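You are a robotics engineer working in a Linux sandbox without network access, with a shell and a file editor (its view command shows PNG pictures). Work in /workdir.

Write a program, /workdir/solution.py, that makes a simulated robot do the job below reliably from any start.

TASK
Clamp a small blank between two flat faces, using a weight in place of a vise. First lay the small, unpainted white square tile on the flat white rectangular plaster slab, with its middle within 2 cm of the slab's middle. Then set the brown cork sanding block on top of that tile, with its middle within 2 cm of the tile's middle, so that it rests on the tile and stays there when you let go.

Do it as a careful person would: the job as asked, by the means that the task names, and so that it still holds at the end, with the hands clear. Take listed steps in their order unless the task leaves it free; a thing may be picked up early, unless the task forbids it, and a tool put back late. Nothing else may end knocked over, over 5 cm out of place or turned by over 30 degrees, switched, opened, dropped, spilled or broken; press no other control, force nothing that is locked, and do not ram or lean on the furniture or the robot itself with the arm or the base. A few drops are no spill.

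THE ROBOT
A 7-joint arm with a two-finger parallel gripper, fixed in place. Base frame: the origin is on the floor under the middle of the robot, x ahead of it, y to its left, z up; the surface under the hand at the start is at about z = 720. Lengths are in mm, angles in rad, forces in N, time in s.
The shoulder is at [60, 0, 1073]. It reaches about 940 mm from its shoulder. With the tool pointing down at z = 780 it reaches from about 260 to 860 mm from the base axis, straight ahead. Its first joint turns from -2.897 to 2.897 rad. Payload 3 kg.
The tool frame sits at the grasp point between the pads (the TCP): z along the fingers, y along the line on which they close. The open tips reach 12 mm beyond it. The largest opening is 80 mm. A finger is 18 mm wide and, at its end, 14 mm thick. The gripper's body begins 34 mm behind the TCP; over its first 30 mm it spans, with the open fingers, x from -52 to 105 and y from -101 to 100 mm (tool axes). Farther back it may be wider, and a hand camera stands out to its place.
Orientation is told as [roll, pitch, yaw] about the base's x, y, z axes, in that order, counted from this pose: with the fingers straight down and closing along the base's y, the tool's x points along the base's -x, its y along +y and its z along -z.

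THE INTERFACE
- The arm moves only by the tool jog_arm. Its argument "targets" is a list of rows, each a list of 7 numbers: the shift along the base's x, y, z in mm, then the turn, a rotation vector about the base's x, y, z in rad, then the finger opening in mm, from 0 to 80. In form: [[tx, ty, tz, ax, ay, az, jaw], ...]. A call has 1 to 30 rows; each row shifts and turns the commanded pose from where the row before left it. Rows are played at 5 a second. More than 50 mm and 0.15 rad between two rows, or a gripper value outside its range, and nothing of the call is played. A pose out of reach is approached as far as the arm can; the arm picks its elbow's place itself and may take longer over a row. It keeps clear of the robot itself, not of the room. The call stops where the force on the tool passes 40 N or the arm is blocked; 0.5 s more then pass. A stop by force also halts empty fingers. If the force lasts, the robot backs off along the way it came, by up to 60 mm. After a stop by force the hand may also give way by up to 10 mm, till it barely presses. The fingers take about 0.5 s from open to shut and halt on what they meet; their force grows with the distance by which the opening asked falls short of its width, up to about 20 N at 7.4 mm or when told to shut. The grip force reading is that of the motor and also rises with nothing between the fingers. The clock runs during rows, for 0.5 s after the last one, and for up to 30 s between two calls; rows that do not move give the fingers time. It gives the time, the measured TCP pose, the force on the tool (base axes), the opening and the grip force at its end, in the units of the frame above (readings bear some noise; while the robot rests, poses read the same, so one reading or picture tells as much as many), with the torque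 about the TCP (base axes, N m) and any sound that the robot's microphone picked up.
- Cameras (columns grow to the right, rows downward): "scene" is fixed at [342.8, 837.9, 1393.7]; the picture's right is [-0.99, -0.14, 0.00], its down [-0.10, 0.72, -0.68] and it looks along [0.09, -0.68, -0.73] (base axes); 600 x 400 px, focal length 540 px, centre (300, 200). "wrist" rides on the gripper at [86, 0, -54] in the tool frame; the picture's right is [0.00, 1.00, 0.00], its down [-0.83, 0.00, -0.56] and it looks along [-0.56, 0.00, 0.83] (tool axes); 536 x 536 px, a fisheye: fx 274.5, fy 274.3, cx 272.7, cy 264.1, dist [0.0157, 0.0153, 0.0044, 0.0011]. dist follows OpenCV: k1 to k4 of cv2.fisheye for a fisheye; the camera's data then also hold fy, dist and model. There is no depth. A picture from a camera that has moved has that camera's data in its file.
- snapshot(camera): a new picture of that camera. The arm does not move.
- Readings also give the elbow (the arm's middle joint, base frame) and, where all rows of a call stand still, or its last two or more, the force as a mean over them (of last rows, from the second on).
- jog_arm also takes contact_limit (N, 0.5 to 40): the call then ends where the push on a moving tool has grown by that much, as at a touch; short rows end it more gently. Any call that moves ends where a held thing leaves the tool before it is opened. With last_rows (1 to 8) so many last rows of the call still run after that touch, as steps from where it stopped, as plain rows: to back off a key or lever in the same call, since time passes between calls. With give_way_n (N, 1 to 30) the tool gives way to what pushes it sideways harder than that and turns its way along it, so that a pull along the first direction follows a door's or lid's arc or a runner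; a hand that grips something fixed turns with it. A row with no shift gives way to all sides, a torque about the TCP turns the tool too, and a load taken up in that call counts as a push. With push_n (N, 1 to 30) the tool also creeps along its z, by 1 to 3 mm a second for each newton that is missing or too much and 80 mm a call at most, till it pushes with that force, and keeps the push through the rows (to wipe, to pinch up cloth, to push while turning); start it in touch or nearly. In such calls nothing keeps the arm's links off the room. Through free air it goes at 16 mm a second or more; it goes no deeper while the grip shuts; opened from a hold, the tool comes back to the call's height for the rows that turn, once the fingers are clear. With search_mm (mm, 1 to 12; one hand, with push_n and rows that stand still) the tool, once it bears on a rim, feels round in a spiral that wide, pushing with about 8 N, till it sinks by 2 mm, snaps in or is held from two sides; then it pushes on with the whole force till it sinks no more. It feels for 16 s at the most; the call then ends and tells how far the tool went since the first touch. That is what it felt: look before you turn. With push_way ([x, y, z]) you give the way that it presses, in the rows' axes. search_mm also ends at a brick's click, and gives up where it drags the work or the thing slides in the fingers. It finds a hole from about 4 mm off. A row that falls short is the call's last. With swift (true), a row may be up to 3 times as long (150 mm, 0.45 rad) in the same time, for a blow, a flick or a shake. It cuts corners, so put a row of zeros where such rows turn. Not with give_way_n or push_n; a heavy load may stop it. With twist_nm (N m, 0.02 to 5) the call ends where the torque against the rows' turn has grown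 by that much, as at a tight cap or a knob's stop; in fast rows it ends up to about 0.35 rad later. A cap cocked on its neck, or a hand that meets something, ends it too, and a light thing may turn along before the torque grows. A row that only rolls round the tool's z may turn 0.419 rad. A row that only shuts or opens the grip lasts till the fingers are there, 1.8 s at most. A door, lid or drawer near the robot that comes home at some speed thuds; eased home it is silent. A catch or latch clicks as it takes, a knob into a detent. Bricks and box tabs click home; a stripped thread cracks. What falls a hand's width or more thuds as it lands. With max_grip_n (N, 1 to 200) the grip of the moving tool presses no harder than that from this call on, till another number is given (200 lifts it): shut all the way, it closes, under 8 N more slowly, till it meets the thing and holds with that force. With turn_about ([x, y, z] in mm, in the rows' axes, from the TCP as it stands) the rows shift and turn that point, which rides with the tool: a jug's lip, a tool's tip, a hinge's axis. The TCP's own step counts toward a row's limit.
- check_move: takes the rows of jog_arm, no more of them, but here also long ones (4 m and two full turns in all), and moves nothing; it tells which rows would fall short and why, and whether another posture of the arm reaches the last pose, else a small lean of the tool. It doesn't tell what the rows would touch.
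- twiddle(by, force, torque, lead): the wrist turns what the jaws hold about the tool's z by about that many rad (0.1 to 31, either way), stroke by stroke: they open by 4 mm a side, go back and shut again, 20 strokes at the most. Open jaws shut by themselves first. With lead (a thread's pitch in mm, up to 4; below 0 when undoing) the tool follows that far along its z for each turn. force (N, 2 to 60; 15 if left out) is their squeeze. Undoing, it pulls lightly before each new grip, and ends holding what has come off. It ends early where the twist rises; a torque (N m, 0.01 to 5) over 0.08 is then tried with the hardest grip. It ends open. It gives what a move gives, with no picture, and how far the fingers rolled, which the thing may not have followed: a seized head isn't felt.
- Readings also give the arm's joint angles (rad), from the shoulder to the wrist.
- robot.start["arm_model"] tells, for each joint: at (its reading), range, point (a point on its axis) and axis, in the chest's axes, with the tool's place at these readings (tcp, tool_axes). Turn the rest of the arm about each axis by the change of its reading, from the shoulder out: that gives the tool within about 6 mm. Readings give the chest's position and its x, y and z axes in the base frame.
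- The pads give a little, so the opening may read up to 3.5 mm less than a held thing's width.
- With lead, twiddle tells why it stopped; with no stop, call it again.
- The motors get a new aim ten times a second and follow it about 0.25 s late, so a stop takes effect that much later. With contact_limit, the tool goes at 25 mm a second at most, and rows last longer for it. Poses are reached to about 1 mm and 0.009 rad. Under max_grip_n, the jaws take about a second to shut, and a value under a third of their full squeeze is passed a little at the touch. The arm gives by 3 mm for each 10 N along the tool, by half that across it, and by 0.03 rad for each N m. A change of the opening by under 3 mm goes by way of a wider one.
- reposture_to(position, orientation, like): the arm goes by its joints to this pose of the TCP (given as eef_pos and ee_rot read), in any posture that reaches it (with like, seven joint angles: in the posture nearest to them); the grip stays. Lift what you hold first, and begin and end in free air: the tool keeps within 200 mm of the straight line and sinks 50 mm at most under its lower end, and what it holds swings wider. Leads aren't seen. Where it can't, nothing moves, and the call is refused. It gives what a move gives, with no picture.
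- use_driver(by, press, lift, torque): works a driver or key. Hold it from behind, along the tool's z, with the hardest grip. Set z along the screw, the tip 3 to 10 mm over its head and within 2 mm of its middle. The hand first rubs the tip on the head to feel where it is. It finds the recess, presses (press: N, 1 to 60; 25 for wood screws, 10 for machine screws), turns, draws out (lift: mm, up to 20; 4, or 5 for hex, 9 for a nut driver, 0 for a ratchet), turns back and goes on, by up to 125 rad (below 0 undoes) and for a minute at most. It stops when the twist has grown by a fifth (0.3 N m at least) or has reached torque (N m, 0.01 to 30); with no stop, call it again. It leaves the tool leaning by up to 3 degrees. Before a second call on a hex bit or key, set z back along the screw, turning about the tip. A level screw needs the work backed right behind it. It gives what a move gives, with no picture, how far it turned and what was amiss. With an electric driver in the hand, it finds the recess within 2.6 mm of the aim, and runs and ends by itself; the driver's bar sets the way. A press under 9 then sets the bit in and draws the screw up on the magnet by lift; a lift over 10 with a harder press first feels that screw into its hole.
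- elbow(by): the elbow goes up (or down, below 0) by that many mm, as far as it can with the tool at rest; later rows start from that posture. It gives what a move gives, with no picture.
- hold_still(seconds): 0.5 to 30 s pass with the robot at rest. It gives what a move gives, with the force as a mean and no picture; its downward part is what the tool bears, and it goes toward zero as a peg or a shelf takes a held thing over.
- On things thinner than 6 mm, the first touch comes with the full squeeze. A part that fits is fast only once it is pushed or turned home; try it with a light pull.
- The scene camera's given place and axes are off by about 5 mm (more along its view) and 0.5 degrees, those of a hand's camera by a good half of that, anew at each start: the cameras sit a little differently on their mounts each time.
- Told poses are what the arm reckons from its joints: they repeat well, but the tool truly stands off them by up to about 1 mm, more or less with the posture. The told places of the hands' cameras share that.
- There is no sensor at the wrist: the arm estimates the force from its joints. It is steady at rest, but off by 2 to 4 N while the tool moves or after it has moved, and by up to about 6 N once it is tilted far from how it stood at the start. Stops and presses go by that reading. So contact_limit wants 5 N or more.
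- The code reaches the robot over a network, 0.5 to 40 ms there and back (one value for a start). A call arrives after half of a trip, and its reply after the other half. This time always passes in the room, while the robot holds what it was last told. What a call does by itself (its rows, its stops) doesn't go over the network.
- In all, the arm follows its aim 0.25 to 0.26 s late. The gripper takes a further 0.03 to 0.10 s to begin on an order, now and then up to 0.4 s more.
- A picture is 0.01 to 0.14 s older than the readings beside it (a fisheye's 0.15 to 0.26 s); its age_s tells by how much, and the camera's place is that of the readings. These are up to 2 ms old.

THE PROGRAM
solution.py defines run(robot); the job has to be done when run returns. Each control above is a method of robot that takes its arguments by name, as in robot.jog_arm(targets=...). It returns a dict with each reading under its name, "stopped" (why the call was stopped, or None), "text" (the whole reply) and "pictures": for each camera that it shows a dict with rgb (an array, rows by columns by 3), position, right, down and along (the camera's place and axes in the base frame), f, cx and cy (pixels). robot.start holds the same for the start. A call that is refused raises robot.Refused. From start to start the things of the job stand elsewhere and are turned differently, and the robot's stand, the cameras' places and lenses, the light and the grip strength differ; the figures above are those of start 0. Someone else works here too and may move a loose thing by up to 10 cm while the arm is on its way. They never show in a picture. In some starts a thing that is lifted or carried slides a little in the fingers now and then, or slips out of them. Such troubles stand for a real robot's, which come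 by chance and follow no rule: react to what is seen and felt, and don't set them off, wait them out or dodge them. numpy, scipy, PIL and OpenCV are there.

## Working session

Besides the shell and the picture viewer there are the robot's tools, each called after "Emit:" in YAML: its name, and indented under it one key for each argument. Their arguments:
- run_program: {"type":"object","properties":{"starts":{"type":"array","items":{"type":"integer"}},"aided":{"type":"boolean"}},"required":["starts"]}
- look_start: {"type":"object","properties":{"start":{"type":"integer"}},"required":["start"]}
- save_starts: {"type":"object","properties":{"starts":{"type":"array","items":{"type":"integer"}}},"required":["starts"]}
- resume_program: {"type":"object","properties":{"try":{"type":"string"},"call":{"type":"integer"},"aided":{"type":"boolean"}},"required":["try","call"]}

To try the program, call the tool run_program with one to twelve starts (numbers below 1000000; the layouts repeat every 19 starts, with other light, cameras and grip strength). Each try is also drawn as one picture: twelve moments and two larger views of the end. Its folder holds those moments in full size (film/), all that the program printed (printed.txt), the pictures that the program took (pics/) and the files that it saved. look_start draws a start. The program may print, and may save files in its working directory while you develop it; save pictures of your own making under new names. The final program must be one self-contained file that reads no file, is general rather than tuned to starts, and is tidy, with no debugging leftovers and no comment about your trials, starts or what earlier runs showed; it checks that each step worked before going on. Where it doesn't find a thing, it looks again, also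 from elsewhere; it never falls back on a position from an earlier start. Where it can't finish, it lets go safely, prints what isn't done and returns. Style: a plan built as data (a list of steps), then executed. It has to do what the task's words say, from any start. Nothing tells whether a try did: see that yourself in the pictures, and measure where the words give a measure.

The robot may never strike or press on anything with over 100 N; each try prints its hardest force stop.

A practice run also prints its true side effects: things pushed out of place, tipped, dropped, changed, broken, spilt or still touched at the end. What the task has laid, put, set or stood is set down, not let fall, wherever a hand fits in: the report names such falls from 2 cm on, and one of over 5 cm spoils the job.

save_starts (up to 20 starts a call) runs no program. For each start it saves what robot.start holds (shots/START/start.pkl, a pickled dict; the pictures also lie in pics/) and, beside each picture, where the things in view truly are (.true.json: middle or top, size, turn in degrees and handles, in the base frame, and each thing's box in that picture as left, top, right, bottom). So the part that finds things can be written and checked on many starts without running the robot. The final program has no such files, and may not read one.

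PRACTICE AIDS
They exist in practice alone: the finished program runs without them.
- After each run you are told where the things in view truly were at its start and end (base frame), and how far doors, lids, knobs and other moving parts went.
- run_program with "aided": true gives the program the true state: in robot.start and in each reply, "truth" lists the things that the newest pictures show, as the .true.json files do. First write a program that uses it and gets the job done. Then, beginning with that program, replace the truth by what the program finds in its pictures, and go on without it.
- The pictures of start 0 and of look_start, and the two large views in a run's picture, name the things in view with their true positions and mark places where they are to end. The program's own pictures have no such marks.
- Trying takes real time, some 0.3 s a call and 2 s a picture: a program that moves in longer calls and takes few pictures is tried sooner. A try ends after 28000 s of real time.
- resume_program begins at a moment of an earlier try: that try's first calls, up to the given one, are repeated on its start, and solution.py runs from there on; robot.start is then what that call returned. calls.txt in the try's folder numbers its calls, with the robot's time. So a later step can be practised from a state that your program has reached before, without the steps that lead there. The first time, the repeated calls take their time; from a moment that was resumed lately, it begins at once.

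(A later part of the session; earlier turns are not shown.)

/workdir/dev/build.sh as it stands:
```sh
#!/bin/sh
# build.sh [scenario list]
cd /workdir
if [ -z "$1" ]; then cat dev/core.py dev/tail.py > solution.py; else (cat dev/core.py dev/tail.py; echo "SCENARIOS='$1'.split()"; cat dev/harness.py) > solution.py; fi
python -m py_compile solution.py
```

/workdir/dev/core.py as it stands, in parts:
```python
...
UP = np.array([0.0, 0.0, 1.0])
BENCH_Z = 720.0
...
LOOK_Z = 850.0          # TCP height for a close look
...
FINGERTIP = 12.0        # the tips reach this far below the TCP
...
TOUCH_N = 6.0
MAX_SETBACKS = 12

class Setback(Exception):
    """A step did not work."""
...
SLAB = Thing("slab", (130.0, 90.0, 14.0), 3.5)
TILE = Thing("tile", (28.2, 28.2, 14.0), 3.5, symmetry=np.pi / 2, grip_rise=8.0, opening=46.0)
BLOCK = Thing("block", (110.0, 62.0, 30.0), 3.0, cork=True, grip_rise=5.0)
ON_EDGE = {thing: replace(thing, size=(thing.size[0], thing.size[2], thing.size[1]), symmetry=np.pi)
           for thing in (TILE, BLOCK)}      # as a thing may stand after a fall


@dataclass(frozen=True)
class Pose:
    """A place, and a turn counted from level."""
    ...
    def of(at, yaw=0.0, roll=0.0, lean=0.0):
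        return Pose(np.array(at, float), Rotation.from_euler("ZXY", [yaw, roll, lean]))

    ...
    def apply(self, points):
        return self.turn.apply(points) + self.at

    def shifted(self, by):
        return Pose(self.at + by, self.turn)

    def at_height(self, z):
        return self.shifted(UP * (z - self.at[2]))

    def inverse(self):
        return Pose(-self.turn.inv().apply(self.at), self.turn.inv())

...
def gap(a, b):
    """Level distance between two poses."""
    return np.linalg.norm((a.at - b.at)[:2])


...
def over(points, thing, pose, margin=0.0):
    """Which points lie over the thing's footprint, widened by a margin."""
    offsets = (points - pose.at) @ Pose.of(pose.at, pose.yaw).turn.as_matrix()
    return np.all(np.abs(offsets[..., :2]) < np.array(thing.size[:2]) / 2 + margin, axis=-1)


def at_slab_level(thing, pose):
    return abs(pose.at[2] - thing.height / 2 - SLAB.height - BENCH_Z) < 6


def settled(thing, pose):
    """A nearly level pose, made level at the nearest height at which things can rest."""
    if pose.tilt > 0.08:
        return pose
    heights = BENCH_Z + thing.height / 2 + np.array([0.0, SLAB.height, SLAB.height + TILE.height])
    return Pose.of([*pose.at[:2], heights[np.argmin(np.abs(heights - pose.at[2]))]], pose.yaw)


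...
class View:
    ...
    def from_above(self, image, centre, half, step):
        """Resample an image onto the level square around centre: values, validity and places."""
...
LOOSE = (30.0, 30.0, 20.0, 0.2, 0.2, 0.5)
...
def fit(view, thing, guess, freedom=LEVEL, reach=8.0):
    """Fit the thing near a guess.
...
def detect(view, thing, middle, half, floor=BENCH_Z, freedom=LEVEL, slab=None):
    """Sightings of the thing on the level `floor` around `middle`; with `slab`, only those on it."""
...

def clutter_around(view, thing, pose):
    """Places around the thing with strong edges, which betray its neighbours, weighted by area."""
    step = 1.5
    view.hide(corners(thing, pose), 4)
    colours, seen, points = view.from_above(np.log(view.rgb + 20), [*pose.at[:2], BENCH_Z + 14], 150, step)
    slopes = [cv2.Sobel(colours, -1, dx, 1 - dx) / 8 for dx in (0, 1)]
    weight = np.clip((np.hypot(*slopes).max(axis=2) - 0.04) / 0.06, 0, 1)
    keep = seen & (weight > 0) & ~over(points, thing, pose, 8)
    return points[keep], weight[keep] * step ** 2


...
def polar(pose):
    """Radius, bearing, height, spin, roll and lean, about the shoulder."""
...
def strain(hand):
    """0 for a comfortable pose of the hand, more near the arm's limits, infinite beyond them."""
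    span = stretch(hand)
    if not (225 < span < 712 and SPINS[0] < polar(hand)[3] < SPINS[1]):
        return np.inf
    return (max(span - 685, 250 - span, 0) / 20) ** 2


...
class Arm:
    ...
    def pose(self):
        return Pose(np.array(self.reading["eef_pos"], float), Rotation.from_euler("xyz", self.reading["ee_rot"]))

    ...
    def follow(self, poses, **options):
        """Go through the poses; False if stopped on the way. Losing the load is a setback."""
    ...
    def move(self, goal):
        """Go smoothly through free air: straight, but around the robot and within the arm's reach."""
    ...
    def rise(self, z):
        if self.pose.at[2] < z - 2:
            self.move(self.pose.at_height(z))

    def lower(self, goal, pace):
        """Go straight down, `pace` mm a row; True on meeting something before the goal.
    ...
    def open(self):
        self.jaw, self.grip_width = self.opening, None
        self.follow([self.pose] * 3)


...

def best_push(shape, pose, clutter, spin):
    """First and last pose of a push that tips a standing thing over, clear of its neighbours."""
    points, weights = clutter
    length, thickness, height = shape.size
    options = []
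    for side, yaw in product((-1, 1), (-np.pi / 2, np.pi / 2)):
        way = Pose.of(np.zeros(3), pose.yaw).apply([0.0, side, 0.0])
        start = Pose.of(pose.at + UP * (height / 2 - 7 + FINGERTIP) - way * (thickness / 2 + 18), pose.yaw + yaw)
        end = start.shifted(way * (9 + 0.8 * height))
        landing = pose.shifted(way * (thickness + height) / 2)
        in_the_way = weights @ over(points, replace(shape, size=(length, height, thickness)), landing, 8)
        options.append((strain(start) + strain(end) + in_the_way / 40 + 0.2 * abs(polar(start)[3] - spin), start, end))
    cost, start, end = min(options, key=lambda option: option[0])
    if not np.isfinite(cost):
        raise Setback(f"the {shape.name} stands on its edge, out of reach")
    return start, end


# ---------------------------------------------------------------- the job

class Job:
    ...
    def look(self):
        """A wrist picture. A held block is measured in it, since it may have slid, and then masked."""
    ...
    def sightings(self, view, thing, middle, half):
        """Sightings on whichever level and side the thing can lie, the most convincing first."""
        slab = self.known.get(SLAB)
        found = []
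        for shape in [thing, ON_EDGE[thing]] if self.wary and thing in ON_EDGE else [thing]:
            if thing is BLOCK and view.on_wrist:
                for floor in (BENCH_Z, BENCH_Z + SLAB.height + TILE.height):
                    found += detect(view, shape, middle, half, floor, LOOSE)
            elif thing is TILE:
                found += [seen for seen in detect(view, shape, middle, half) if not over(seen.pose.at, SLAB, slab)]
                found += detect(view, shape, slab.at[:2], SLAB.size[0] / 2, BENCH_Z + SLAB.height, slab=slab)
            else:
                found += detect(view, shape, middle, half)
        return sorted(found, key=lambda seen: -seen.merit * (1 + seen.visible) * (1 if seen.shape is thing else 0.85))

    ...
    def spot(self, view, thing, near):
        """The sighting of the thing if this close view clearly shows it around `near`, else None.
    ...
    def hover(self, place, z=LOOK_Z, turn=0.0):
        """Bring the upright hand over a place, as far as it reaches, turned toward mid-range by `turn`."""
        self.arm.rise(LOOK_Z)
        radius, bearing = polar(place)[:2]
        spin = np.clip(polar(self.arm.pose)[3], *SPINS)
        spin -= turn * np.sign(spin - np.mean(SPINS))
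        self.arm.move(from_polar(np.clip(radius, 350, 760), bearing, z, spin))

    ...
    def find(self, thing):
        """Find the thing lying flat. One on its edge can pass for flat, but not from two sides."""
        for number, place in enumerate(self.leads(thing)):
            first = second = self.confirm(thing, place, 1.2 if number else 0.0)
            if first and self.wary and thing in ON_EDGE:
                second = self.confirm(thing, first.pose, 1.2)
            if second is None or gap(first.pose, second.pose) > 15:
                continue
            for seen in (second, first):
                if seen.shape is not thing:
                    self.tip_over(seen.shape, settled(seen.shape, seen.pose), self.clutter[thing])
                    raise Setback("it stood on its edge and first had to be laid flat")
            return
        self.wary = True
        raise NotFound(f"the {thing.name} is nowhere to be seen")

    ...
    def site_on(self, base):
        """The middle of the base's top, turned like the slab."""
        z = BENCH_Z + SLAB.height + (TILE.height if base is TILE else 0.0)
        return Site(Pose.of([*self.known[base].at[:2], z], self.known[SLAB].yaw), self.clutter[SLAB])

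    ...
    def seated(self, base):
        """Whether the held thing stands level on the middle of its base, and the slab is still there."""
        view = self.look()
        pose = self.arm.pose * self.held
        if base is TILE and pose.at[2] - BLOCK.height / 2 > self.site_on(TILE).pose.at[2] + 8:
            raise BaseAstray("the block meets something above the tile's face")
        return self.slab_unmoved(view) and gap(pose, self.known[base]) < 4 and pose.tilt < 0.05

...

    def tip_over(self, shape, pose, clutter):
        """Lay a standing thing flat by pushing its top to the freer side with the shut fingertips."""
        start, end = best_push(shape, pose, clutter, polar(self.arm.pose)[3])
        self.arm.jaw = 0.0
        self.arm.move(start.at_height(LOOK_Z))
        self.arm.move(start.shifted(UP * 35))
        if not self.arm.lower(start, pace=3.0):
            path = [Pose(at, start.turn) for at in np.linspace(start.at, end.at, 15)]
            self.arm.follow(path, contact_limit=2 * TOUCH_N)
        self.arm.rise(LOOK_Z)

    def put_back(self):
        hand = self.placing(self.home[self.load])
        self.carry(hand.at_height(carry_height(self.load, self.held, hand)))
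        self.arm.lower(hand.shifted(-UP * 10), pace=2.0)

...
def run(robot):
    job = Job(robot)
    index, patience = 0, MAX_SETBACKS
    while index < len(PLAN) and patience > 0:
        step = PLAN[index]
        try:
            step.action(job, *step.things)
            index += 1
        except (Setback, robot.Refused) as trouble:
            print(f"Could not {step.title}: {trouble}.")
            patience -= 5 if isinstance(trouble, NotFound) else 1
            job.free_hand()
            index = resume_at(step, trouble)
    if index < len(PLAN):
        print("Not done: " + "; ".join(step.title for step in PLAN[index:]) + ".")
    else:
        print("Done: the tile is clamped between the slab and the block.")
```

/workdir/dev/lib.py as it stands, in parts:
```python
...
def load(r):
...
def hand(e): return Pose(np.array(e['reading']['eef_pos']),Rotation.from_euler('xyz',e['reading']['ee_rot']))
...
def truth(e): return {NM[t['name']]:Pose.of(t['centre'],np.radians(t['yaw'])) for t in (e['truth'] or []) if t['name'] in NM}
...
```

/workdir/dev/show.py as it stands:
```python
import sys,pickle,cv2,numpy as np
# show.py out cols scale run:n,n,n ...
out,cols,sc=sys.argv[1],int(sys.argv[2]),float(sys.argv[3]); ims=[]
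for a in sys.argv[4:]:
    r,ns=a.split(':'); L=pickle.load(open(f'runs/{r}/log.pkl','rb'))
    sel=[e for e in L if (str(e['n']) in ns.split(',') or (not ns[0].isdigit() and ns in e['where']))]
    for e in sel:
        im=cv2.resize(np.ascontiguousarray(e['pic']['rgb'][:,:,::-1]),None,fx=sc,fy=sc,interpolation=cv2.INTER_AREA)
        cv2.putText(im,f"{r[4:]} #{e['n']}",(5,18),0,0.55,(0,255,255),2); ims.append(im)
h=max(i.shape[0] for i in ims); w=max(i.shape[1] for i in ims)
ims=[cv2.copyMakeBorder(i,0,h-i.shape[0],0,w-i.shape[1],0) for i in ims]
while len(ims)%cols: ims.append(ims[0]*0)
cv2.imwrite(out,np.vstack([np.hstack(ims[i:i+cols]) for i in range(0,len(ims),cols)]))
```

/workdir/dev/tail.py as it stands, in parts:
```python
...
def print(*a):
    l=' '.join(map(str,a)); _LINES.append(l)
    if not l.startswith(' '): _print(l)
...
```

View /tmp/a.png

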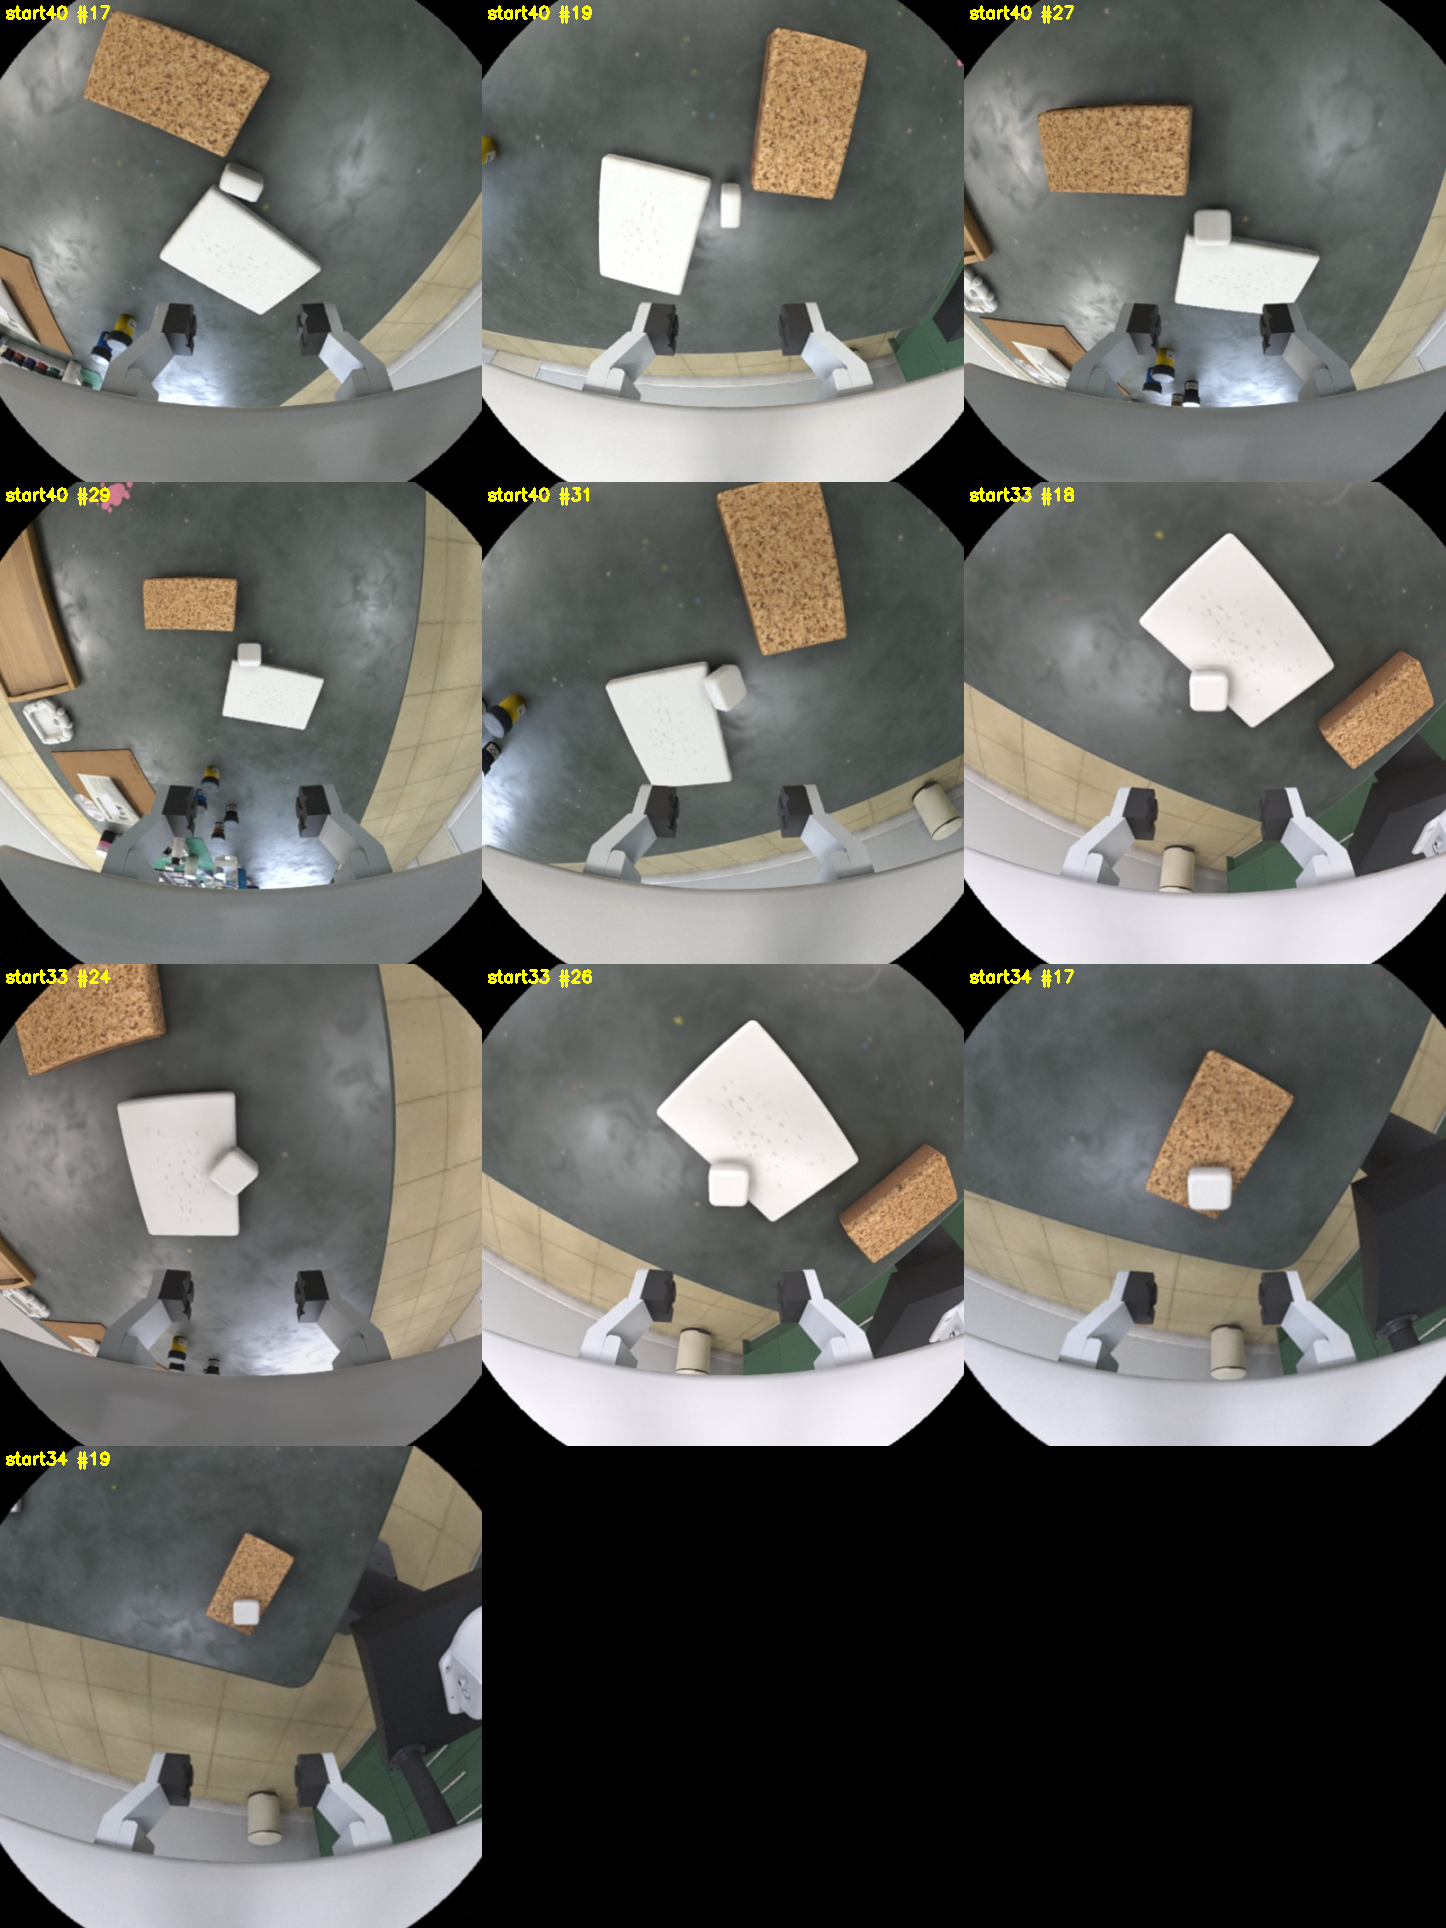

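```bash
cd /workdir && cp dev/core.py dev/core_009.py && python - <<'E'
s=open('dev/core.py').read()
def rep(a,b):
    global s
    assert s.count(a)==1,(s.count(a),a)
    s=s.replace(a,b)
rep('''ON_EDGE = {thing: replace(thing, size=(thing.size[0], thing.size[2], thing.size[1]), symmetry=np.pi)
           for thing in (TILE, BLOCK)}      # as a thing may stand after a fall
''','''ON_EDGE = {thing: replace(thing, size=(thing.size[0], thing.size[2], thing.size[1]), symmetry=np.pi)
           for thing in (TILE, BLOCK)}      # as a thing may stand after a fall
SLAB_TOP = BENCH_Z + SLAB.height
TILE_TOP = SLAB_TOP + TILE.height
''')
rep("return abs(pose.at[2] - thing.height / 2 - SLAB.height - BENCH_Z) < 6","return abs(pose.at[2] - thing.height / 2 - SLAB_TOP) < 6")
rep("heights = BENCH_Z + thing.height / 2 + np.array([0.0, SLAB.height, SLAB.height + TILE.height])","heights = np.array([BENCH_Z, SLAB_TOP, TILE_TOP]) + thing.height / 2")
rep('''def clutter_around(view, thing, pose):''','''def lumps_at_rim(view, slab):
    """Places where something white and no larger than the tile juts out from the slab's rim."""
    step = 1.0
    whiteness, seen, points = view.from_above(view.whiteness, [*slab.at[:2], SLAB_TOP], 140, step)
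    white = seen & (whiteness > np.median(whiteness[over(points, SLAB, slab)]) - 0.4)
    outside = (white & ~over(points, SLAB, slab, 2)).astype(np.uint8)
    count, labels = cv2.connectedComponents(cv2.morphologyEx(outside, cv2.MORPH_OPEN, np.ones((7, 7), np.uint8)))
    lumps = [points[labels == label] for label in range(1, count)]
    return [lump.mean(axis=0) for lump in lumps
            if 120 < len(lump) * step ** 2 < 1300 and over(lump, SLAB, slab, 6).any()
            and np.ptp(lump, axis=0).max() < 55]


def clutter_around(view, thing, pose):''')
old=s[s.index("def best_push("):s.index("# ---------------------------------------------------------------- the job")]
rep(old,'''def tipping_strokes(shape, pose, clutter, slab):
    """Cost, start and end of the fingertip strokes that tip a standing thing over to either side."""
    points, weights = clutter
    length, thickness, height = shape.size
    for side in (-1, 1):
        way = Pose.of(np.zeros(3), pose.yaw).apply([0.0, side, 0.0])
        landing = pose.shifted(way * (thickness + height) / 2)
        in_the_way = weights @ over(points, replace(shape, size=(length, height, thickness)), landing, 8)
        start = pose.at + UP * (height / 2 - 7) - way * (thickness / 2 + 18)
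        yield in_the_way / 40 + 10 * over(landing.at, SLAB, slab, height / 2), start, start + way * (9 + 0.8 * height)


def sweeping_stroke(lump, slab):
    """Cost, start and end of the fingertip stroke over the slab that pushes a lump off its rim."""
    offset = slab.inverse().apply(lump)[:2]
    overhang = np.abs(offset) - np.array(SLAB.size[:2]) / 2
    axis = np.argmax(overhang)
    way = slab.turn.apply(np.eye(3)[axis] * np.sign(offset[axis]))
    rim = lump + UP * 3 - way * overhang[axis]
    return 0.0, rim - way * 42, rim + way * 15


def best_push(strokes, spin):
    """First and last pose of the hand for the cheapest stroke."""
    options = []
    for (cost, first, last), turn in product(strokes, (0.0, np.pi)):
        x, y, _ = last - first
        start, end = (Pose.of(tips + UP * FINGERTIP, np.arctan2(y, x) + turn) for tips in (first, last))
        options.append((cost + strain(start) + strain(end) + 0.2 * abs(polar(start)[3] - spin), start, end))
    cost, start, end = min(options, key=lambda option: option[0])
    if not np.isfinite(cost):
        raise Setback("it lies awkwardly and out of reach")
    return start, end


''')
rep('''                for floor in (BENCH_Z, BENCH_Z + SLAB.height + TILE.height):
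                    found += detect(view, shape, middle, half, floor, LOOSE)
            elif thing is TILE:
                found += [seen for seen in detect(view, shape, middle, half) if not over(seen.pose.at, SLAB, slab)]
                found += detect(view, shape, slab.at[:2], SLAB.size[0] / 2, BENCH_Z + SLAB.height, slab=slab)
''','''                for floor in (BENCH_Z, TILE_TOP):
                    found += detect(view, shape, middle, half, floor, LOOSE)
            elif thing is TILE:
                for floor in (BENCH_Z, BENCH_Z + BLOCK.height) if self.wary and shape is TILE else (BENCH_Z,):
                    found += [seen for seen in detect(view, shape, middle, half, floor)
                              if not over(seen.pose.at, SLAB, slab)]
                found += detect(view, shape, slab.at[:2], SLAB.size[0] / 2, SLAB_TOP, slab=slab)
''')
rep('''                    self.tip_over(seen.shape, settled(seen.shape, seen.pose), self.clutter[thing])
                    raise Setback("it stood on its edge and first had to be laid flat")
            return
        self.wary = True
''','''                    pose = settled(seen.shape, seen.pose)
                    self.push(tipping_strokes(seen.shape, pose, self.clutter[thing], self.known[SLAB]))
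                    raise Setback("it stood on its edge and first had to be laid flat")
            return
        if thing is TILE and self.wary:
            self.clear_rim()
        self.wary = True
''')
rep('''        z = BENCH_Z + SLAB.height + (TILE.height if base is TILE else 0.0)
''','''        z = TILE_TOP if base is TILE else SLAB_TOP
''')
rep("pose.at[2] - BLOCK.height / 2 > self.site_on(TILE).pose.at[2] + 8","pose.at[2] - BLOCK.height / 2 > TILE_TOP + 8")
old=s[s.index("    def tip_over("):s.index("    def put_back(")]
rep(old,'''    def push(self, strokes):
        """Make the best of these strokes with the shut fingertips."""
        start, end = best_push(strokes, polar(self.arm.pose)[3])
        self.arm.jaw = 0.0
        self.arm.move(start.at_height(LOOK_Z))
        self.arm.move(start.shifted(UP * 35))
        if not self.arm.lower(start, pace=3.0):
            path = [Pose(at, start.turn) for at in np.linspace(start.at, end.at, 20)]
            self.arm.follow(path, contact_limit=2 * TOUCH_N)
        self.arm.rise(LOOK_Z)

    def clear_rim(self):
        """If a fallen tile is caught on the slab's rim, push it off onto the bench."""
        self.hover(self.known[SLAB])
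        view = self.look()
        self.spot(view, SLAB, self.known[SLAB])
        lumps = lumps_at_rim(view, self.known[SLAB])
        if lumps:
            self.known[TILE] = Pose.of(lumps[0]).at_height(BENCH_Z + TILE.height / 2)
            self.push([sweeping_stroke(lumps[0], self.known[SLAB])])
            raise Setback("it was caught on the slab's rim and first had to be pushed off")

''')
rep("MAX_SETBACKS = 12","MAX_SETBACKS = 20")
rep("patience -= 5 if isinstance(trouble, NotFound) else 1","patience -= 7 if isinstance(trouble, NotFound) else 1")
open('dev/core.py','w').write(s)
E
cat > dev/t16.py <<'E'
# lumps at the slab's rim on all close pictures of the slab
import sys; sys.path.insert(0,'dev')
from lib import *
from multiprocessing import Pool
def one(r):
    out=[]
    for n,e in load(r).items():
        T=truth(e)
        if SLAB not in T or e['cam']!='wrist' or e['holding'] or gap(hand(e),T[SLAB])>90 or not 830<hand(e).at[2]<900: continue
        v=view(e); sl=fit(v,SLAB,T[SLAB]).pose
        L=lumps_at_rim(v,sl)
        rim=TILE in T and over(T[TILE].at,SLAB,T[SLAB],22) and not over(T[TILE].at,SLAB,T[SLAB],-12)
        out.append(f'{r} #{n} rim {rim} '+str([np.round(l-T[TILE].at) if TILE in T else np.round(l) for l in L]) if L or rim else '')
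    return out
if __name__=='__main__':
    cv2.setNumThreads(1)
    R_=[r.split('/')[1] for g in sys.argv[1:] for r in sorted(glob.glob('runs/'+g))]
    with Pool(2) as p: O=[x for o in p.imap(one,R_) for x in o]
    print(len(O)); print('\n'.join([x for x in O if x][:50]))
E
python dev/t16.py '00[5689]_*'
```

```text
226
005_start10 #2 rim False [array([  57., -283.,    7.])]
005_start13 #30 rim False [array([-53., -29.,  -7.])]
005_start13 #46 rim False [array([-49.,  47.,  -7.])]
005_start13 #57 rim False [array([-56., -33.,  -7.]), array([-58., -11.,  -7.])]
005_start13 #82 rim False [array([-59., -22.,  -7.])]
005_start13 #110 rim False [array([-54., -29.,  -7.]), array([-59., -10.,  -7.])]
005_start3 #2 rim False [array([242., 172.,   7.])]
008_start31 #24 rim False [array([ 28., -74.,  -7.])]
008_start31 #26 rim False [array([ 28., -74.,  -7.])]
008_start31 #41 rim False [array([ 27., -78.,  -7.])]
009_start33 #18 rim True [array([-11.,   7.,  -7.])]
009_start33 #22 rim True [array([-4., 12., -7.])]
009_start33 #24 rim True [array([ 0., 10., -7.])]
009_start33 #26 rim True [array([-12.,   6.,  -7.])]
009_start33 #30 rim True [array([-11.,   7.,  -7.])]
009_start33 #34 rim True [array([-4., 12., -7.])]
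009_start33 #36 rim True [array([ 1., 10., -7.])]
009_start33 #38 rim True [array([ 61., -79.,  -7.])]
009_start36 #68 rim False [array([-28., -82.,  -7.])]
009_start37 #17 rim True []
009_start37 #19 rim True [array([ 4., -0., -1.])]
009_start38 #17 rim False [array([  1., -68.,  -7.])]
009_start40 #17 rim True [array([ 6., -0.,  0.])]
009_start40 #19 rim True [array([5., 6., 0.])]
009_start40 #31 rim True [array([ 1.,  5., -1.])]
009_start40 #33 rim True [array([ 1.,  0., -1.])]
009_start40 #48 rim True [array([-0.,  5., -1.])]
009_start40 #50 rim True [array([ 1.,  0., -1.])]
009_start40 #59 rim True [array([ 1.,  0., -1.])]
009_start40 #63 rim True [array([ 0.,  4., -1.])]
009_start40 #65 rim True [array([ 1., -0., -1.])]
```

```bash
cd /workdir && python - <<'E'
s=open('dev/core.py').read()
old=s[s.index("def lumps_at_rim("):s.index("def clutter_around(")]
new='''def lump_at_rim(view, slab):
    """The middle of the whitest patch, no larger than the tile, that juts out from the slab's rim, or None."""
    whiteness, seen, points = view.from_above(view.whiteness, [*slab.at[:2], SLAB_TOP], 140, 1.0)
    white = seen & (whiteness > np.median(whiteness[over(points, SLAB, slab)]) - 0.4)
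    outside = (white & ~over(points, SLAB, slab, 2)).astype(np.uint8)
    count, labels = cv2.connectedComponents(cv2.morphologyEx(outside, cv2.MORPH_OPEN, np.ones((7, 7), np.uint8)))
    for mask in sorted((labels == label for label in range(1, count)), key=lambda mask: -whiteness[mask].mean()):
        lump = points[mask]
        if 120 < len(lump) < 1300 and np.ptp(lump, axis=0).max() < 55 and over(lump, SLAB, slab, 6).any():
            return lump.mean(axis=0)
    return None


'''
s=s.replace(old,new)
s=s.replace('''        lumps = lumps_at_rim(view, self.known[SLAB])
        if lumps:
            self.known[TILE] = Pose.of(lumps[0]).at_height(BENCH_Z + TILE.height / 2)
            self.push([sweeping_stroke(lumps[0], self.known[SLAB])])
''','''        lump = lump_at_rim(view, self.known[SLAB])
        if lump is not None:
            self.known[TILE] = Pose.of(lump).at_height(BENCH_Z + TILE.height / 2)
            self.push([sweeping_stroke(lump, self.known[SLAB])])
''')
open('dev/core.py','w').write(s)
E
dev/build.sh
```

```text
(no output)
```

Emit:
resume_program:
  try: "009_start40"
  call: 25
  aided: true

```text
start 40: the program ran to its end; ended at 453 s after 171 calls; force stops 0; side effects: none; picture: runs/010_start40/film.png
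truly, at the start (base frame, mm): blank tile middle [404.0, -148.0, 727.0], turned -87.0 degrees; plaster plaque middle [645.0, -67.0, 727.0], turned -112.0 degrees; sanding block middle [510.0, -157.0, 735.0], turned 80.0 degrees; paint pot cap middle [800.0, -180.0, 757.0], turned 0.0 degrees
truly, at the end (base frame, mm): plaster plaque middle [654.0, -67.0, 727.0], turned -107.0 degrees; sanding block middle [653.0, -67.0, 763.0], turned 73.0 degrees; paint pot cap middle [800.0, -180.0, 757.0], turned 0.0 degrees; paint pot middle [800.0, -180.0, 740.0], turned 0.0 degrees; paint pot cap middle [865.0, -215.0, 757.0], turned 30.0 degrees; paint pot middle [865.0, -215.0, 740.0], turned 30.0 degrees; paint pot cap middle [920.0, -160.0, 757.0], turned 60.0 degrees; paint pot middle [920.0, -160.0, 740.0], turned 60.0 degrees; paint pot cap middle [990.0, -200.0, 757.0], turned 90.0 degrees; paint pot middle [990.0, -200.0, 740.0], turned 90.0 degrees; flattened carton middle [869.0, -428.0, 722.0], turned 0.0 degrees; blank dish middle [659.0, -482.0, 734.0], turned 6.0 degrees
Could not pick up the tile: it was caught on the slab's rim and first had to be pushed off.
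Could not pick up the tile: the fingers closed to 0 mm, not on the tile's sides.
Could not pick up the tile: the fingers closed to 0 mm, not on the tile's sides.
Could not pick up the tile: the fingers closed to 0 mm, not on the tile's sides.
Could not pick up the tile: the fingers closed to 0 mm, not on the tile's sides.
Could not pick up the tile: the fingers closed to 0 mm, not on the tile's sides.
Could not pick up the tile: the fingers closed to 0 mm, not on the tile's sides.
Could not pick up the tile: the fingers closed to 0 mm, not on the tile's sides.
The tile rests on the slab, 1 mm from its middle.
The block rests on the tile, 1 mm from its middle.
Done: the tile is clamped between the slab and the block.
```

Emit:
resume_program:
  try: "009_start34"
  call: 15
  aided: true

```text
start 34: the program ran to its end; ended at 233 s after 85 calls; force stops 0; side effects: none; picture: runs/011_start34/film.png
truly, at the start (base frame, mm): blank tile middle [681.0, 398.0, 727.0], turned 37.0 degrees; plaster plaque middle [655.0, 561.0, 727.0], turned 48.0 degrees; sanding block middle [296.0, 326.0, 735.0], turned 125.0 degrees; casting tray middle [686.0, 21.0, 732.0], turned 45.0 degrees; blank dish middle [843.0, 160.0, 734.0], turned 51.0 degrees
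truly, at the end (base frame, mm): plaster plaque middle [655.0, 561.0, 727.0], turned 48.0 degrees; sanding block middle [653.0, 562.0, 763.0], turned -132.0 degrees; paint pot cap middle [728.0, 474.0, 757.0], turned 45.0 degrees; paint pot middle [728.0, 474.0, 740.0], turned 45.0 degrees; paint pot cap middle [799.0, 495.0, 757.0], turned 75.0 degrees; paint pot cap middle [799.0, 573.0, 757.0], turned 105.0 degrees; paint pot middle [799.0, 495.0, 740.0], turned 75.0 degrees; paint pot middle [799.0, 573.0, 740.0], turned 105.0 degrees; paint pot cap middle [877.0, 594.0, 757.0], turned 135.0 degrees; glue bottle cap middle [990.0, 549.0, 802.0], turned -165.0 degrees; flattened carton middle [952.0, 347.0, 722.0], turned 45.0 degrees; newspaper middle [989.0, 359.0, 726.0], its own corners [[956.0, 251.0, 724.0], [1101.0, 373.0, 722.0], [1021.0, 468.0, 729.0], [903.0, 323.0, 756.0]], 94% lying open; blank dish middle [843.0, 160.0, 734.0], turned 51.0 degrees; tissue middle [1003.0, 351.0, 725.0], its own corners [[981.0, 311.0, 725.0], [1045.0, 367.0, 724.0], [1024.0, 391.0, 725.0], [960.0, 335.0, 725.0]], 100% lying open
The tile rests on the slab, 2 mm from its middle.
Could not set the block on the tile: the tile is no longer in the middle of the slab.
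The tile rests on the slab, 1 mm from its middle.
The block rests on the tile, 2 mm from its middle.
Done: the tile is clamped between the slab and the block.
```

```bash
cd /workdir && grep "see tile\|Could\|grasp\|push/\|close\|pick/lower" runs/010_start40/trace.txt | sed -n 8,60p | cut -c1-175; echo; grep -B14 -A12 "no longer in the middle" runs/011_start34/trace.txt | grep -v measure_held | cut -c1-220
```

```text
    see tile: 
    see tile: 
  #22 t165.0 pick/approach/find/clear_rim/push/move/follow rows19 [638.4, -106.9, 849.9] [0.002, -0.002, -0.286] w0.0 F[-1.8, 0.8, 0.0] q4,6,7 [2.075, 0.628, -0.056]  
  #23 t166.4 pick/approach/find/clear_rim/push/move/follow rows4 [638.7, -106.3, 783.6] [-0.002, 0.007, -0.295] w0.0 F[-0.9, 0.8, 2.5] q4,6,7 [2.04, 0.527, -0.082]  
  #24 t169.3 pick/approach/find/clear_rim/push/lower/follow rows12 [638.1, -106.9, 749.2] [0.002, -0.002, -0.295] w0.0 F[-0.5, -0.4, 0.8] q4,6,7 [2.019, 0.459, -0.105]  
  #25 t173.8 pick/approach/find/clear_rim/push/follow rows20 [583.0, -89.3, 749.0] [0.002, -0.003, -0.295] w0.0 F[-0.8, 1.1, 1.6] q4,6,7 [2.229, 0.349, -0.147]  
  #26 t175.5 pick/approach/find/clear_rim/push/rise/move/follow rows6 [583.2, -89.4, 850.5] [0.002, -0.002, -0.293] w0.0 F[-0.8, 0.9, -0.6] q4,6,7 [2.29, 0.539, -0.038]  
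Could not pick up the tile: it was caught on the slab's rim and first had to be pushed off.
    see tile: [581.6 -89.9 727.1] y75 t0.0 s1.00 v1.00 c0.52 err [ 2.6 -0.9  0.1] 0.8 truetilt 0 | EDGE[580.3 -90.1 734.1] y70 t0.0 s0.91 v1.00 c0.44
    see tile: [580.5 -89.4 726.8] y73 t0.0 s0.96 v1.00 c0.36 err [ 1.5 -0.4 -0.2] -0.7 truetilt 0
    grasp tile polar [528.14  -0.17 735.     1.45   0.     0.  ] stretch 459 crowd [0.38, 7.61, 0.38, 7.61]
    see tile: [579.6 -90.6 726.7] y74 t0.0 s0.96 v1.00 c0.26 err [ 0.6 -1.6 -0.3] -0.3 truetilt 0
  #35 t193.4 pick/lower/follow rows19 [579.8, -90.6, 746.5] [0.002, 0.0, 1.283] w45.8 F[0.0, 1.0, 2.4] q4,6,7 [2.246, 0.319, -1.503] STOP stopped in row 17: the force on the t
  #36 t194.3 pick/lower/follow rows4 [580.0, -90.7, 746.5] [0.002, 0.0, 1.285] w45.8 F[-1.8, 0.9, 3.1] q4,6,7 [2.244, 0.321, -1.503] STOP stopped in row 2: the force on the to
  #38 t196.6 pick/close/follow rows3 [579.4, -90.5, 748.0] [-0.003, -0.002, 1.29] w0.0 F[-1.5, 1.2, 1.9] q4,6,7 [2.251, 0.314, -1.508]  
Could not pick up the tile: the fingers closed to 0 mm, not on the tile's sides.
    see tile: [580.  -89.1 726.3] y74 t0.0 s1.00 v1.00 c0.29 err [ 1.  -0.1 -0.7] 0.4 truetilt 0
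    see tile: [581.5 -89.  726.8] y75 t0.0 s0.91 v1.00 c0.46 err [ 2.5  0.  -0.2] 0.5 truetilt 0 | [ 594.  -103.7  757. ] y73 t0.0 s0.91 v0.58 c0.49 | EDGE[578.2 -91.  733.8] 
    grasp tile polar [529.02  -0.17 735.    -1.67   0.     0.  ] stretch 460 crowd [1.14, 7.59, 1.14, 7.59]
    see tile: [580.9 -91.9 727.2] y75 t0.0 s1.00 v1.00 c0.44 err [ 1.9 -2.9  0.2] 0.7 truetilt 0 | EDGE[582.9 -86.2 734.2] y14 t0.0 s0.77 v1.00 c0.26
  #48 t220.5 pick/lower/follow rows19 [581.2, -92.4, 746.5] [-0.003, 0.005, -1.84] w45.6 F[-0.9, 1.9, 1.8] q4,6,7 [2.206, 0.401, 1.23] STOP stopped in row 17: the force on the
  #49 t221.6 pick/lower/follow rows4 [580.8, -92.0, 746.4] [0.003, 0.0, -1.841] w45.6 F[-1.9, 1.6, -0.2] q4,6,7 [2.211, 0.389, 1.234] STOP stopped in row 3: the force on the t
  #51 t223.8 pick/close/follow rows3 [581.0, -91.9, 747.3] [0.003, 0.0, -1.841] w0.0 F[-2.0, 0.9, -1.1] q4,6,7 [2.211, 0.393, 1.236]  
Could not pick up the tile: the fingers closed to 0 mm, not on the tile's sides.
    see tile: [581.1 -91.9 727.2] y74 t0.0 s0.98 v1.00 c0.52 err [ 2.1 -2.9  0.2] 0.4 truetilt 0 | EDGE[583.1 -87.4 734.2] y11 t0.0 s0.76 v1.00 c0.27 | EDGE[581.8 -91.4 733.9]
    see tile: [581.8 -89.7 727.3] y74 t0.0 s1.00 v1.00 c0.53 err [ 2.8 -0.7  0.3] -0.1 truetilt 0
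    grasp tile polar [529.48  -0.17 735.     1.46   0.     0.  ] stretch 461 crowd [1.59, 8.04, 1.59, 8.04]
    see tile: [579.6 -90.2 726.7] y74 t0.0 s0.98 v1.00 c0.26 err [ 0.6 -1.2 -0.3] -0.3 truetilt 0
  #61 t246.9 pick/lower/follow rows19 [580.6, -89.9, 746.4] [0.002, -0.005, 1.284] w45.6 F[-1.1, 0.6, 4.0] q4,6,7 [2.244, 0.319, -1.487] STOP stopped in row 17: the force on t
  #62 t248.1 pick/lower/follow rows4 [579.1, -90.0, 746.2] [-0.012, 0.002, 1.285] w45.6 F[-0.5, -0.5, 3.8] q4,6,7 [2.257, 0.297, -1.475] STOP stopped in row 3: the force on th
  #64 t250.3 pick/close/follow rows3 [578.5, -90.1, 747.6] [-0.002, 0.0, 1.286] w0.0 F[-0.6, 0.6, 2.8] q4,6,7 [2.255, 0.312, -1.48]  
Could not pick up the tile: the fingers closed to 0 mm, not on the tile's sides.
    see tile: [579.2 -88.6 726.5] y74 t0.0 s1.00 v1.00 c0.29 err [ 0.2  0.4 -0.5] 0.4 truetilt 0
    see tile: [581.2 -88.8 726.8] y75 t0.0 s0.98 v1.00 c0.47 err [ 2.2  0.2 -0.2] 0.7 truetilt 0 | EDGE[579.6 -91.1 733.8] y73 t0.0 s0.76 v1.00 c0.31
    grasp tile polar [528.68  -0.17 735.    -1.67   0.     0.  ] stretch 460 crowd [1.04, 7.48, 1.04, 7.48]
    see tile: [580.8 -91.3 727.2] y75 t0.0 s1.00 v1.00 c0.46 err [ 1.8 -2.3  0.2] 0.6 truetilt 0
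  #74 t273.5 pick/lower/follow rows19 [580.5, -91.2, 746.5] [0.007, 0.0, -1.843] w45.6 F[-1.0, 1.9, 2.0] q4,6,7 [2.217, 0.379, 1.251] STOP stopped in row 17: the force on the 
  #75 t274.5 pick/lower/follow rows4 [580.7, -91.3, 746.6] [0.004, -0.002, -1.84] w45.6 F[-1.4, 1.6, 0.9] q4,6,7 [2.215, 0.384, 1.25] STOP stopped in row 2: the force on the t
  #77 t276.9 pick/close/follow rows3 [580.7, -91.6, 747.4] [-0.005, -0.003, -1.84] w0.0 F[-1.8, 1.0, 0.9] q4,6,7 [2.211, 0.398, 1.258]  
Could not pick up the tile: the fingers closed to 0 mm, not on the tile's sides.
    see tile: [581.3 -91.5 727. ] y75 t0.0 s1.00 v1.00 c0.49 err [ 2.3 -2.5 -0. ] 0.6 truetilt 0 | EDGE[582.2 -90.6 733.9] y-14 t0.0 s0.76 v1.00 c0.34 | EDGE[583.3 -86.9 734.1
    see tile: [581.7 -91.5 726.9] y75 t0.0 s0.97 v1.00 c0.56 err [ 2.7 -2.5 -0.1] 0.9 truetilt 0
    grasp tile polar [529.68  -0.17 735.     1.48   0.     0.  ] stretch 461 crowd [2.34, 7.39, 2.34, 7.39]
    see tile: [580.2 -89.1 726.6] y75 t0.0 s0.99 v1.00 c0.25 err [ 1.2 -0.1 -0.4] 0.6 truetilt 0
  #87 t300.4 pick/lower/follow rows19 [580.7, -88.9, 746.5] [-0.005, -0.002, 1.304] w46.0 F[-2.3, -0.4, 2.6] q4,6,7 [2.248, 0.309, -1.492] STOP stopped in row 18: the force on
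  #88 t301.4 pick/lower/follow rows4 [579.5, -89.2, 746.5] [0.004, 0.0, 1.304] w45.8 F[-1.8, 0.9, 3.0] q4,6,7 [2.246, 0.321, -1.491] STOP stopped in row 2: the force on the to
  #90 t303.6 pick/close/follow rows3 [579.5, -89.2, 747.4] [0.004, 0.0, 1.298] w0.0 F[-1.4, 1.4, 1.5] q4,6,7 [2.248, 0.325, -1.485]  
Could not pick up the tile: the fingers closed to 0 mm, not on the tile's sides.
    see tile: [579.4 -90.5 726.7] y75 t0.0 s1.00 v1.00 c0.27 err [ 0.4 -1.5 -0.3] 0.7 truetilt 0
    see tile: [581.8 -88.8 726.8] y75 t0.0 s0.98 v1.00 c0.47 err [ 2.8  0.2 -0.2] 1.0 truetilt 0 | EDGE[580.1 -91.2 733.8] y74 t0.0 s0.79 v1.00 c0.28
    grasp tile polar [529.31  -0.17 735.    -1.66   0.     0.  ] stretch 460 crowd [1.22, 6.81, 1.22, 6.81]
    see tile: [580.9 -91.8 727.3] y74 t0.0 s1.00 v1.00 c0.43 err [ 1.9 -2.8  0.3] 0.2 truetilt 0 | EDGE[582.1 -90.7 734. ] y-15 t0.0 s0.86 v1.00 c0.25 | EDGE[583.  -86.7 734.3
  #100 t327.0 pick/lower/follow rows19 [581.6, -91.7, 746.4] [0.0, 0.005, -1.855] w45.4 F[-0.1, -0.9, 3.2] q4,6,7 [2.21, 0.391, 1.264] STOP stopped in row 18: the force on the

  #37 t127.1 pick/lower/follow rows17 [297.7, 325.7, 739.0] [0.002, 0.244, 2.159] w80.0 F[-1.9, 0.2, -0.8] q4,6,7 [2.477, 0.578, -0.246]  
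  #38 t128.4 pick/close/follow rows3 [297.8, 325.7, 739.2] [0.002, 0.244, 2.159] w61.8 F[-1.5, -0.1, -1.8] q4,6,7 [2.478, 0.576, -0.246]  
  #39 snap wrist pick/look/snapshot
  #40 t130.1 pick/rise/move/follow rows5 [297.2, 325.0, 805.2] [0.002, 0.245, 2.157] w61.8 F[-0.7, 0.8, -1.7] q4,6,7 [2.574, 0.599, -0.463]  
  #41 t135.2 place/aim/carry/move/follow rows23 [611.2, 515.9, 812.3] [0.002, 0.228, -2.303] w61.8 F[0.6, 0.2, -0.7] q4,6,7 [1.426, 0.794, -2.73]  
  #42 snap wrist place/aim/lies_flat/look/snapshot
    fit slab_unmoved slab: moved [ 0.3  1.  -0.4] inhand [-39.7   2.5 -96.5] [-179.7    0.2   13.1] s1.00 v0.59 c0.60 err [-1.4 -2.   0.3] 0.3 truetilt 0
    see tile: [746.8 444.  727.1] y-8 t0.0 s0.90 v1.00 c0.18 err [  93.8 -117.   -13.9] 32.7 truetilt 0 | [651.6 558.2 741.7] y48 t0.0 s1.00 v0.71 c0.16
Could not set the block on the tile: the tile is no longer in the middle of the slab.
  #43 t141.5 free_hand/put_back/carry/move/follow rows19 [300.7, 325.9, 804.4] [0.0, 0.246, -3.073] w61.8 F[-0.8, -1.0, -2.0] q4,6,7 [2.627, 0.396, -1.119]  
  #44 t148.1 free_hand/put_back/lower/follow rows30 [301.2, 326.3, 745.1] [0.0, 0.246, -3.073] w61.8 F[0.6, 0.1, -1.0] q4,6,7 [2.52, 0.475, -0.89]  
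  #45 t149.6 free_hand/put_back/lower/follow rows8 [301.3, 325.7, 739.2] [0.0, 0.245, -3.073] w61.8 F[0.3, -0.1, -0.8] q4,6,7 [2.512, 0.48, -0.873] STOP stopped in row 5: the force on the tool changed by as much as was a
  #46 t150.7 free_hand/put_back/lower/follow rows5 [300.8, 326.2, 739.2] [0.0, 0.246, -3.082] w61.8 F[-0.2, 0.7, -2.1] q4,6,7 [2.512, 0.482, -0.866] STOP stopped in row 3: the force on the tool changed by as much as was 
  #47 t152.0 free_hand/let_go/open/follow rows3 [300.9, 326.2, 739.2] [-0.002, 0.246, -3.082] w79.7 F[-0.5, 0.7, -2.1] q4,6,7 [2.512, 0.482, -0.866]  
  #48 t154.0 free_hand/let_go/rise/move/follow rows7 [300.7, 326.3, 849.5] [-0.002, 0.244, -3.084] w79.7 F[-0.9, -0.5, -0.6] q4,6,7 [2.719, 0.314, -1.436]  
  #50 t159.8 check/find/confirm/hover/move/follow rows19 [613.4, 520.8, 849.7] [0.005, -0.005, 3.02] w79.7 F[-1.1, 0.0, -2.1] q4,6,7 [1.152, 1.145, -1.97]  
  #51 snap wrist check/find/confirm/look/snapshot
    see slab: [654.2 559.9 727.8] y48 t0.1 s1.00 v1.00 c0.55 err [-0.8 -1.1  0.8] 0.4 truetilt 0
  #52 t162.4 check/find/confirm/hover/move/follow rows8 [698.7, 412.3, 850.4] [-0.002, 0.003, 2.843] w79.7 F[-0.7, -0.7, -0.1] q4,6,7 [1.169, 1.112, -1.986]  
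  #53 snap wrist check/find/confirm/look/snapshot
    fit slab_unmoved slab: moved [ 0.7 -0.5 -0.5] inhand [  85.6 -127.4 -123.1] [-114.7    0.2    0.2] s1.00 v0.81 c0.53 err [-0.2 -1.6  0.3] 0.2 truetilt 0
```

```bash
cd /workdir && python dev/show.py /tmp/a.png 2 1 011_start34:42,53 && sed -n '/#52 /,/#62 /p' runs/011_start34/trace.txt | grep -v "fit " | cut -c1-200
```

```text
  #52 t162.4 check/find/confirm/hover/move/follow rows8 [698.7, 412.3, 850.4] [-0.002, 0.003, 2.843] w79.7 F[-0.7, -0.7, -0.1] q4,6,7 [1.169, 1.112, -1.986]  
  #53 snap wrist check/find/confirm/look/snapshot
    see tile: 
  #54 t165.9 check/find/leads/hover/move/follow rows7 [696.9, 412.9, 980.2] [-0.002, 0.003, 2.845] w79.7 F[-0.1, 1.0, -1.1] q4,6,7 [1.11, 1.319, -2.016]  
  #55 snap wrist check/find/leads/look/snapshot
    see tile: [651.7 561.3 740.8] y47 t0.0 s1.00 v1.00 c0.07 err [-1.3  0.3 -0.2] -2.3 truetilt 0 | EDGE[653.  559.3 748. ] y62 t0.0 s0.77 v1.00 c0.05
  #56 t176.2 check/find/confirm/hover/move/follow rows13 [612.1, 523.4, 849.7] [0.005, -0.002, 1.827] w79.7 F[-0.6, 0.7, -1.1] q4,6,7 [1.164, 1.089, -0.838]  
  #57 snap wrist check/find/confirm/look/snapshot
    see tile: [653.3 560.  740.7] y48 t0.0 s1.00 v1.00 c0.07 err [ 0.3 -1.  -0.3] -0.8 truetilt 0
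  #58 t181.4 check/find/confirm/hover/move/follow rows16 [613.1, 521.5, 849.8] [0.002, -0.002, 0.622] w79.7 F[-0.1, 0.2, -0.7] q4,6,7 [1.189, 1.037, 0.302]  
  #59 snap wrist check/find/confirm/look/snapshot
    see tile: [654.9 558.9 741. ] y44 t0.0 s0.96 v1.00 c0.04 err [ 1.9 -2.1  0. ] -4.8 truetilt 0
The tile rests on the slab, 1 mm from its middle.
  #60 t187.2 pick/approach/find/confirm/hover/move/follow rows19 [297.1, 325.7, 849.4] [-0.005, 0.0, 0.808] w79.7 F[-0.1, 0.6, -1.4] q4,6,7 [2.716, 0.377, 0.232]  
  #61 snap wrist pick/approach/find/confirm/look/snapshot
    see block: [299.8 323.5 736.5] y4 t1.5 s1.00 v1.00 c0.48 err [-0.2 -2.5  1.5] 0.8 truetilt 0 | [299.8 323.5 736.5] y4 t1.4 s1.00 v1.00 c0.48 | EDGE[298.3 312.3 760.5] y2 t15.3 s0.76 v1.00 c0.43
  #62 t192.2 pick/approach/find/confirm/hover/move/follow rows16 [299.8, 323.7, 850.0] [-0.002, 0.002, 1.995] w79.7 F[-0.8, -1.0, -1.4] q4,6,7 [2.717, 0.375, -0.955]  
```

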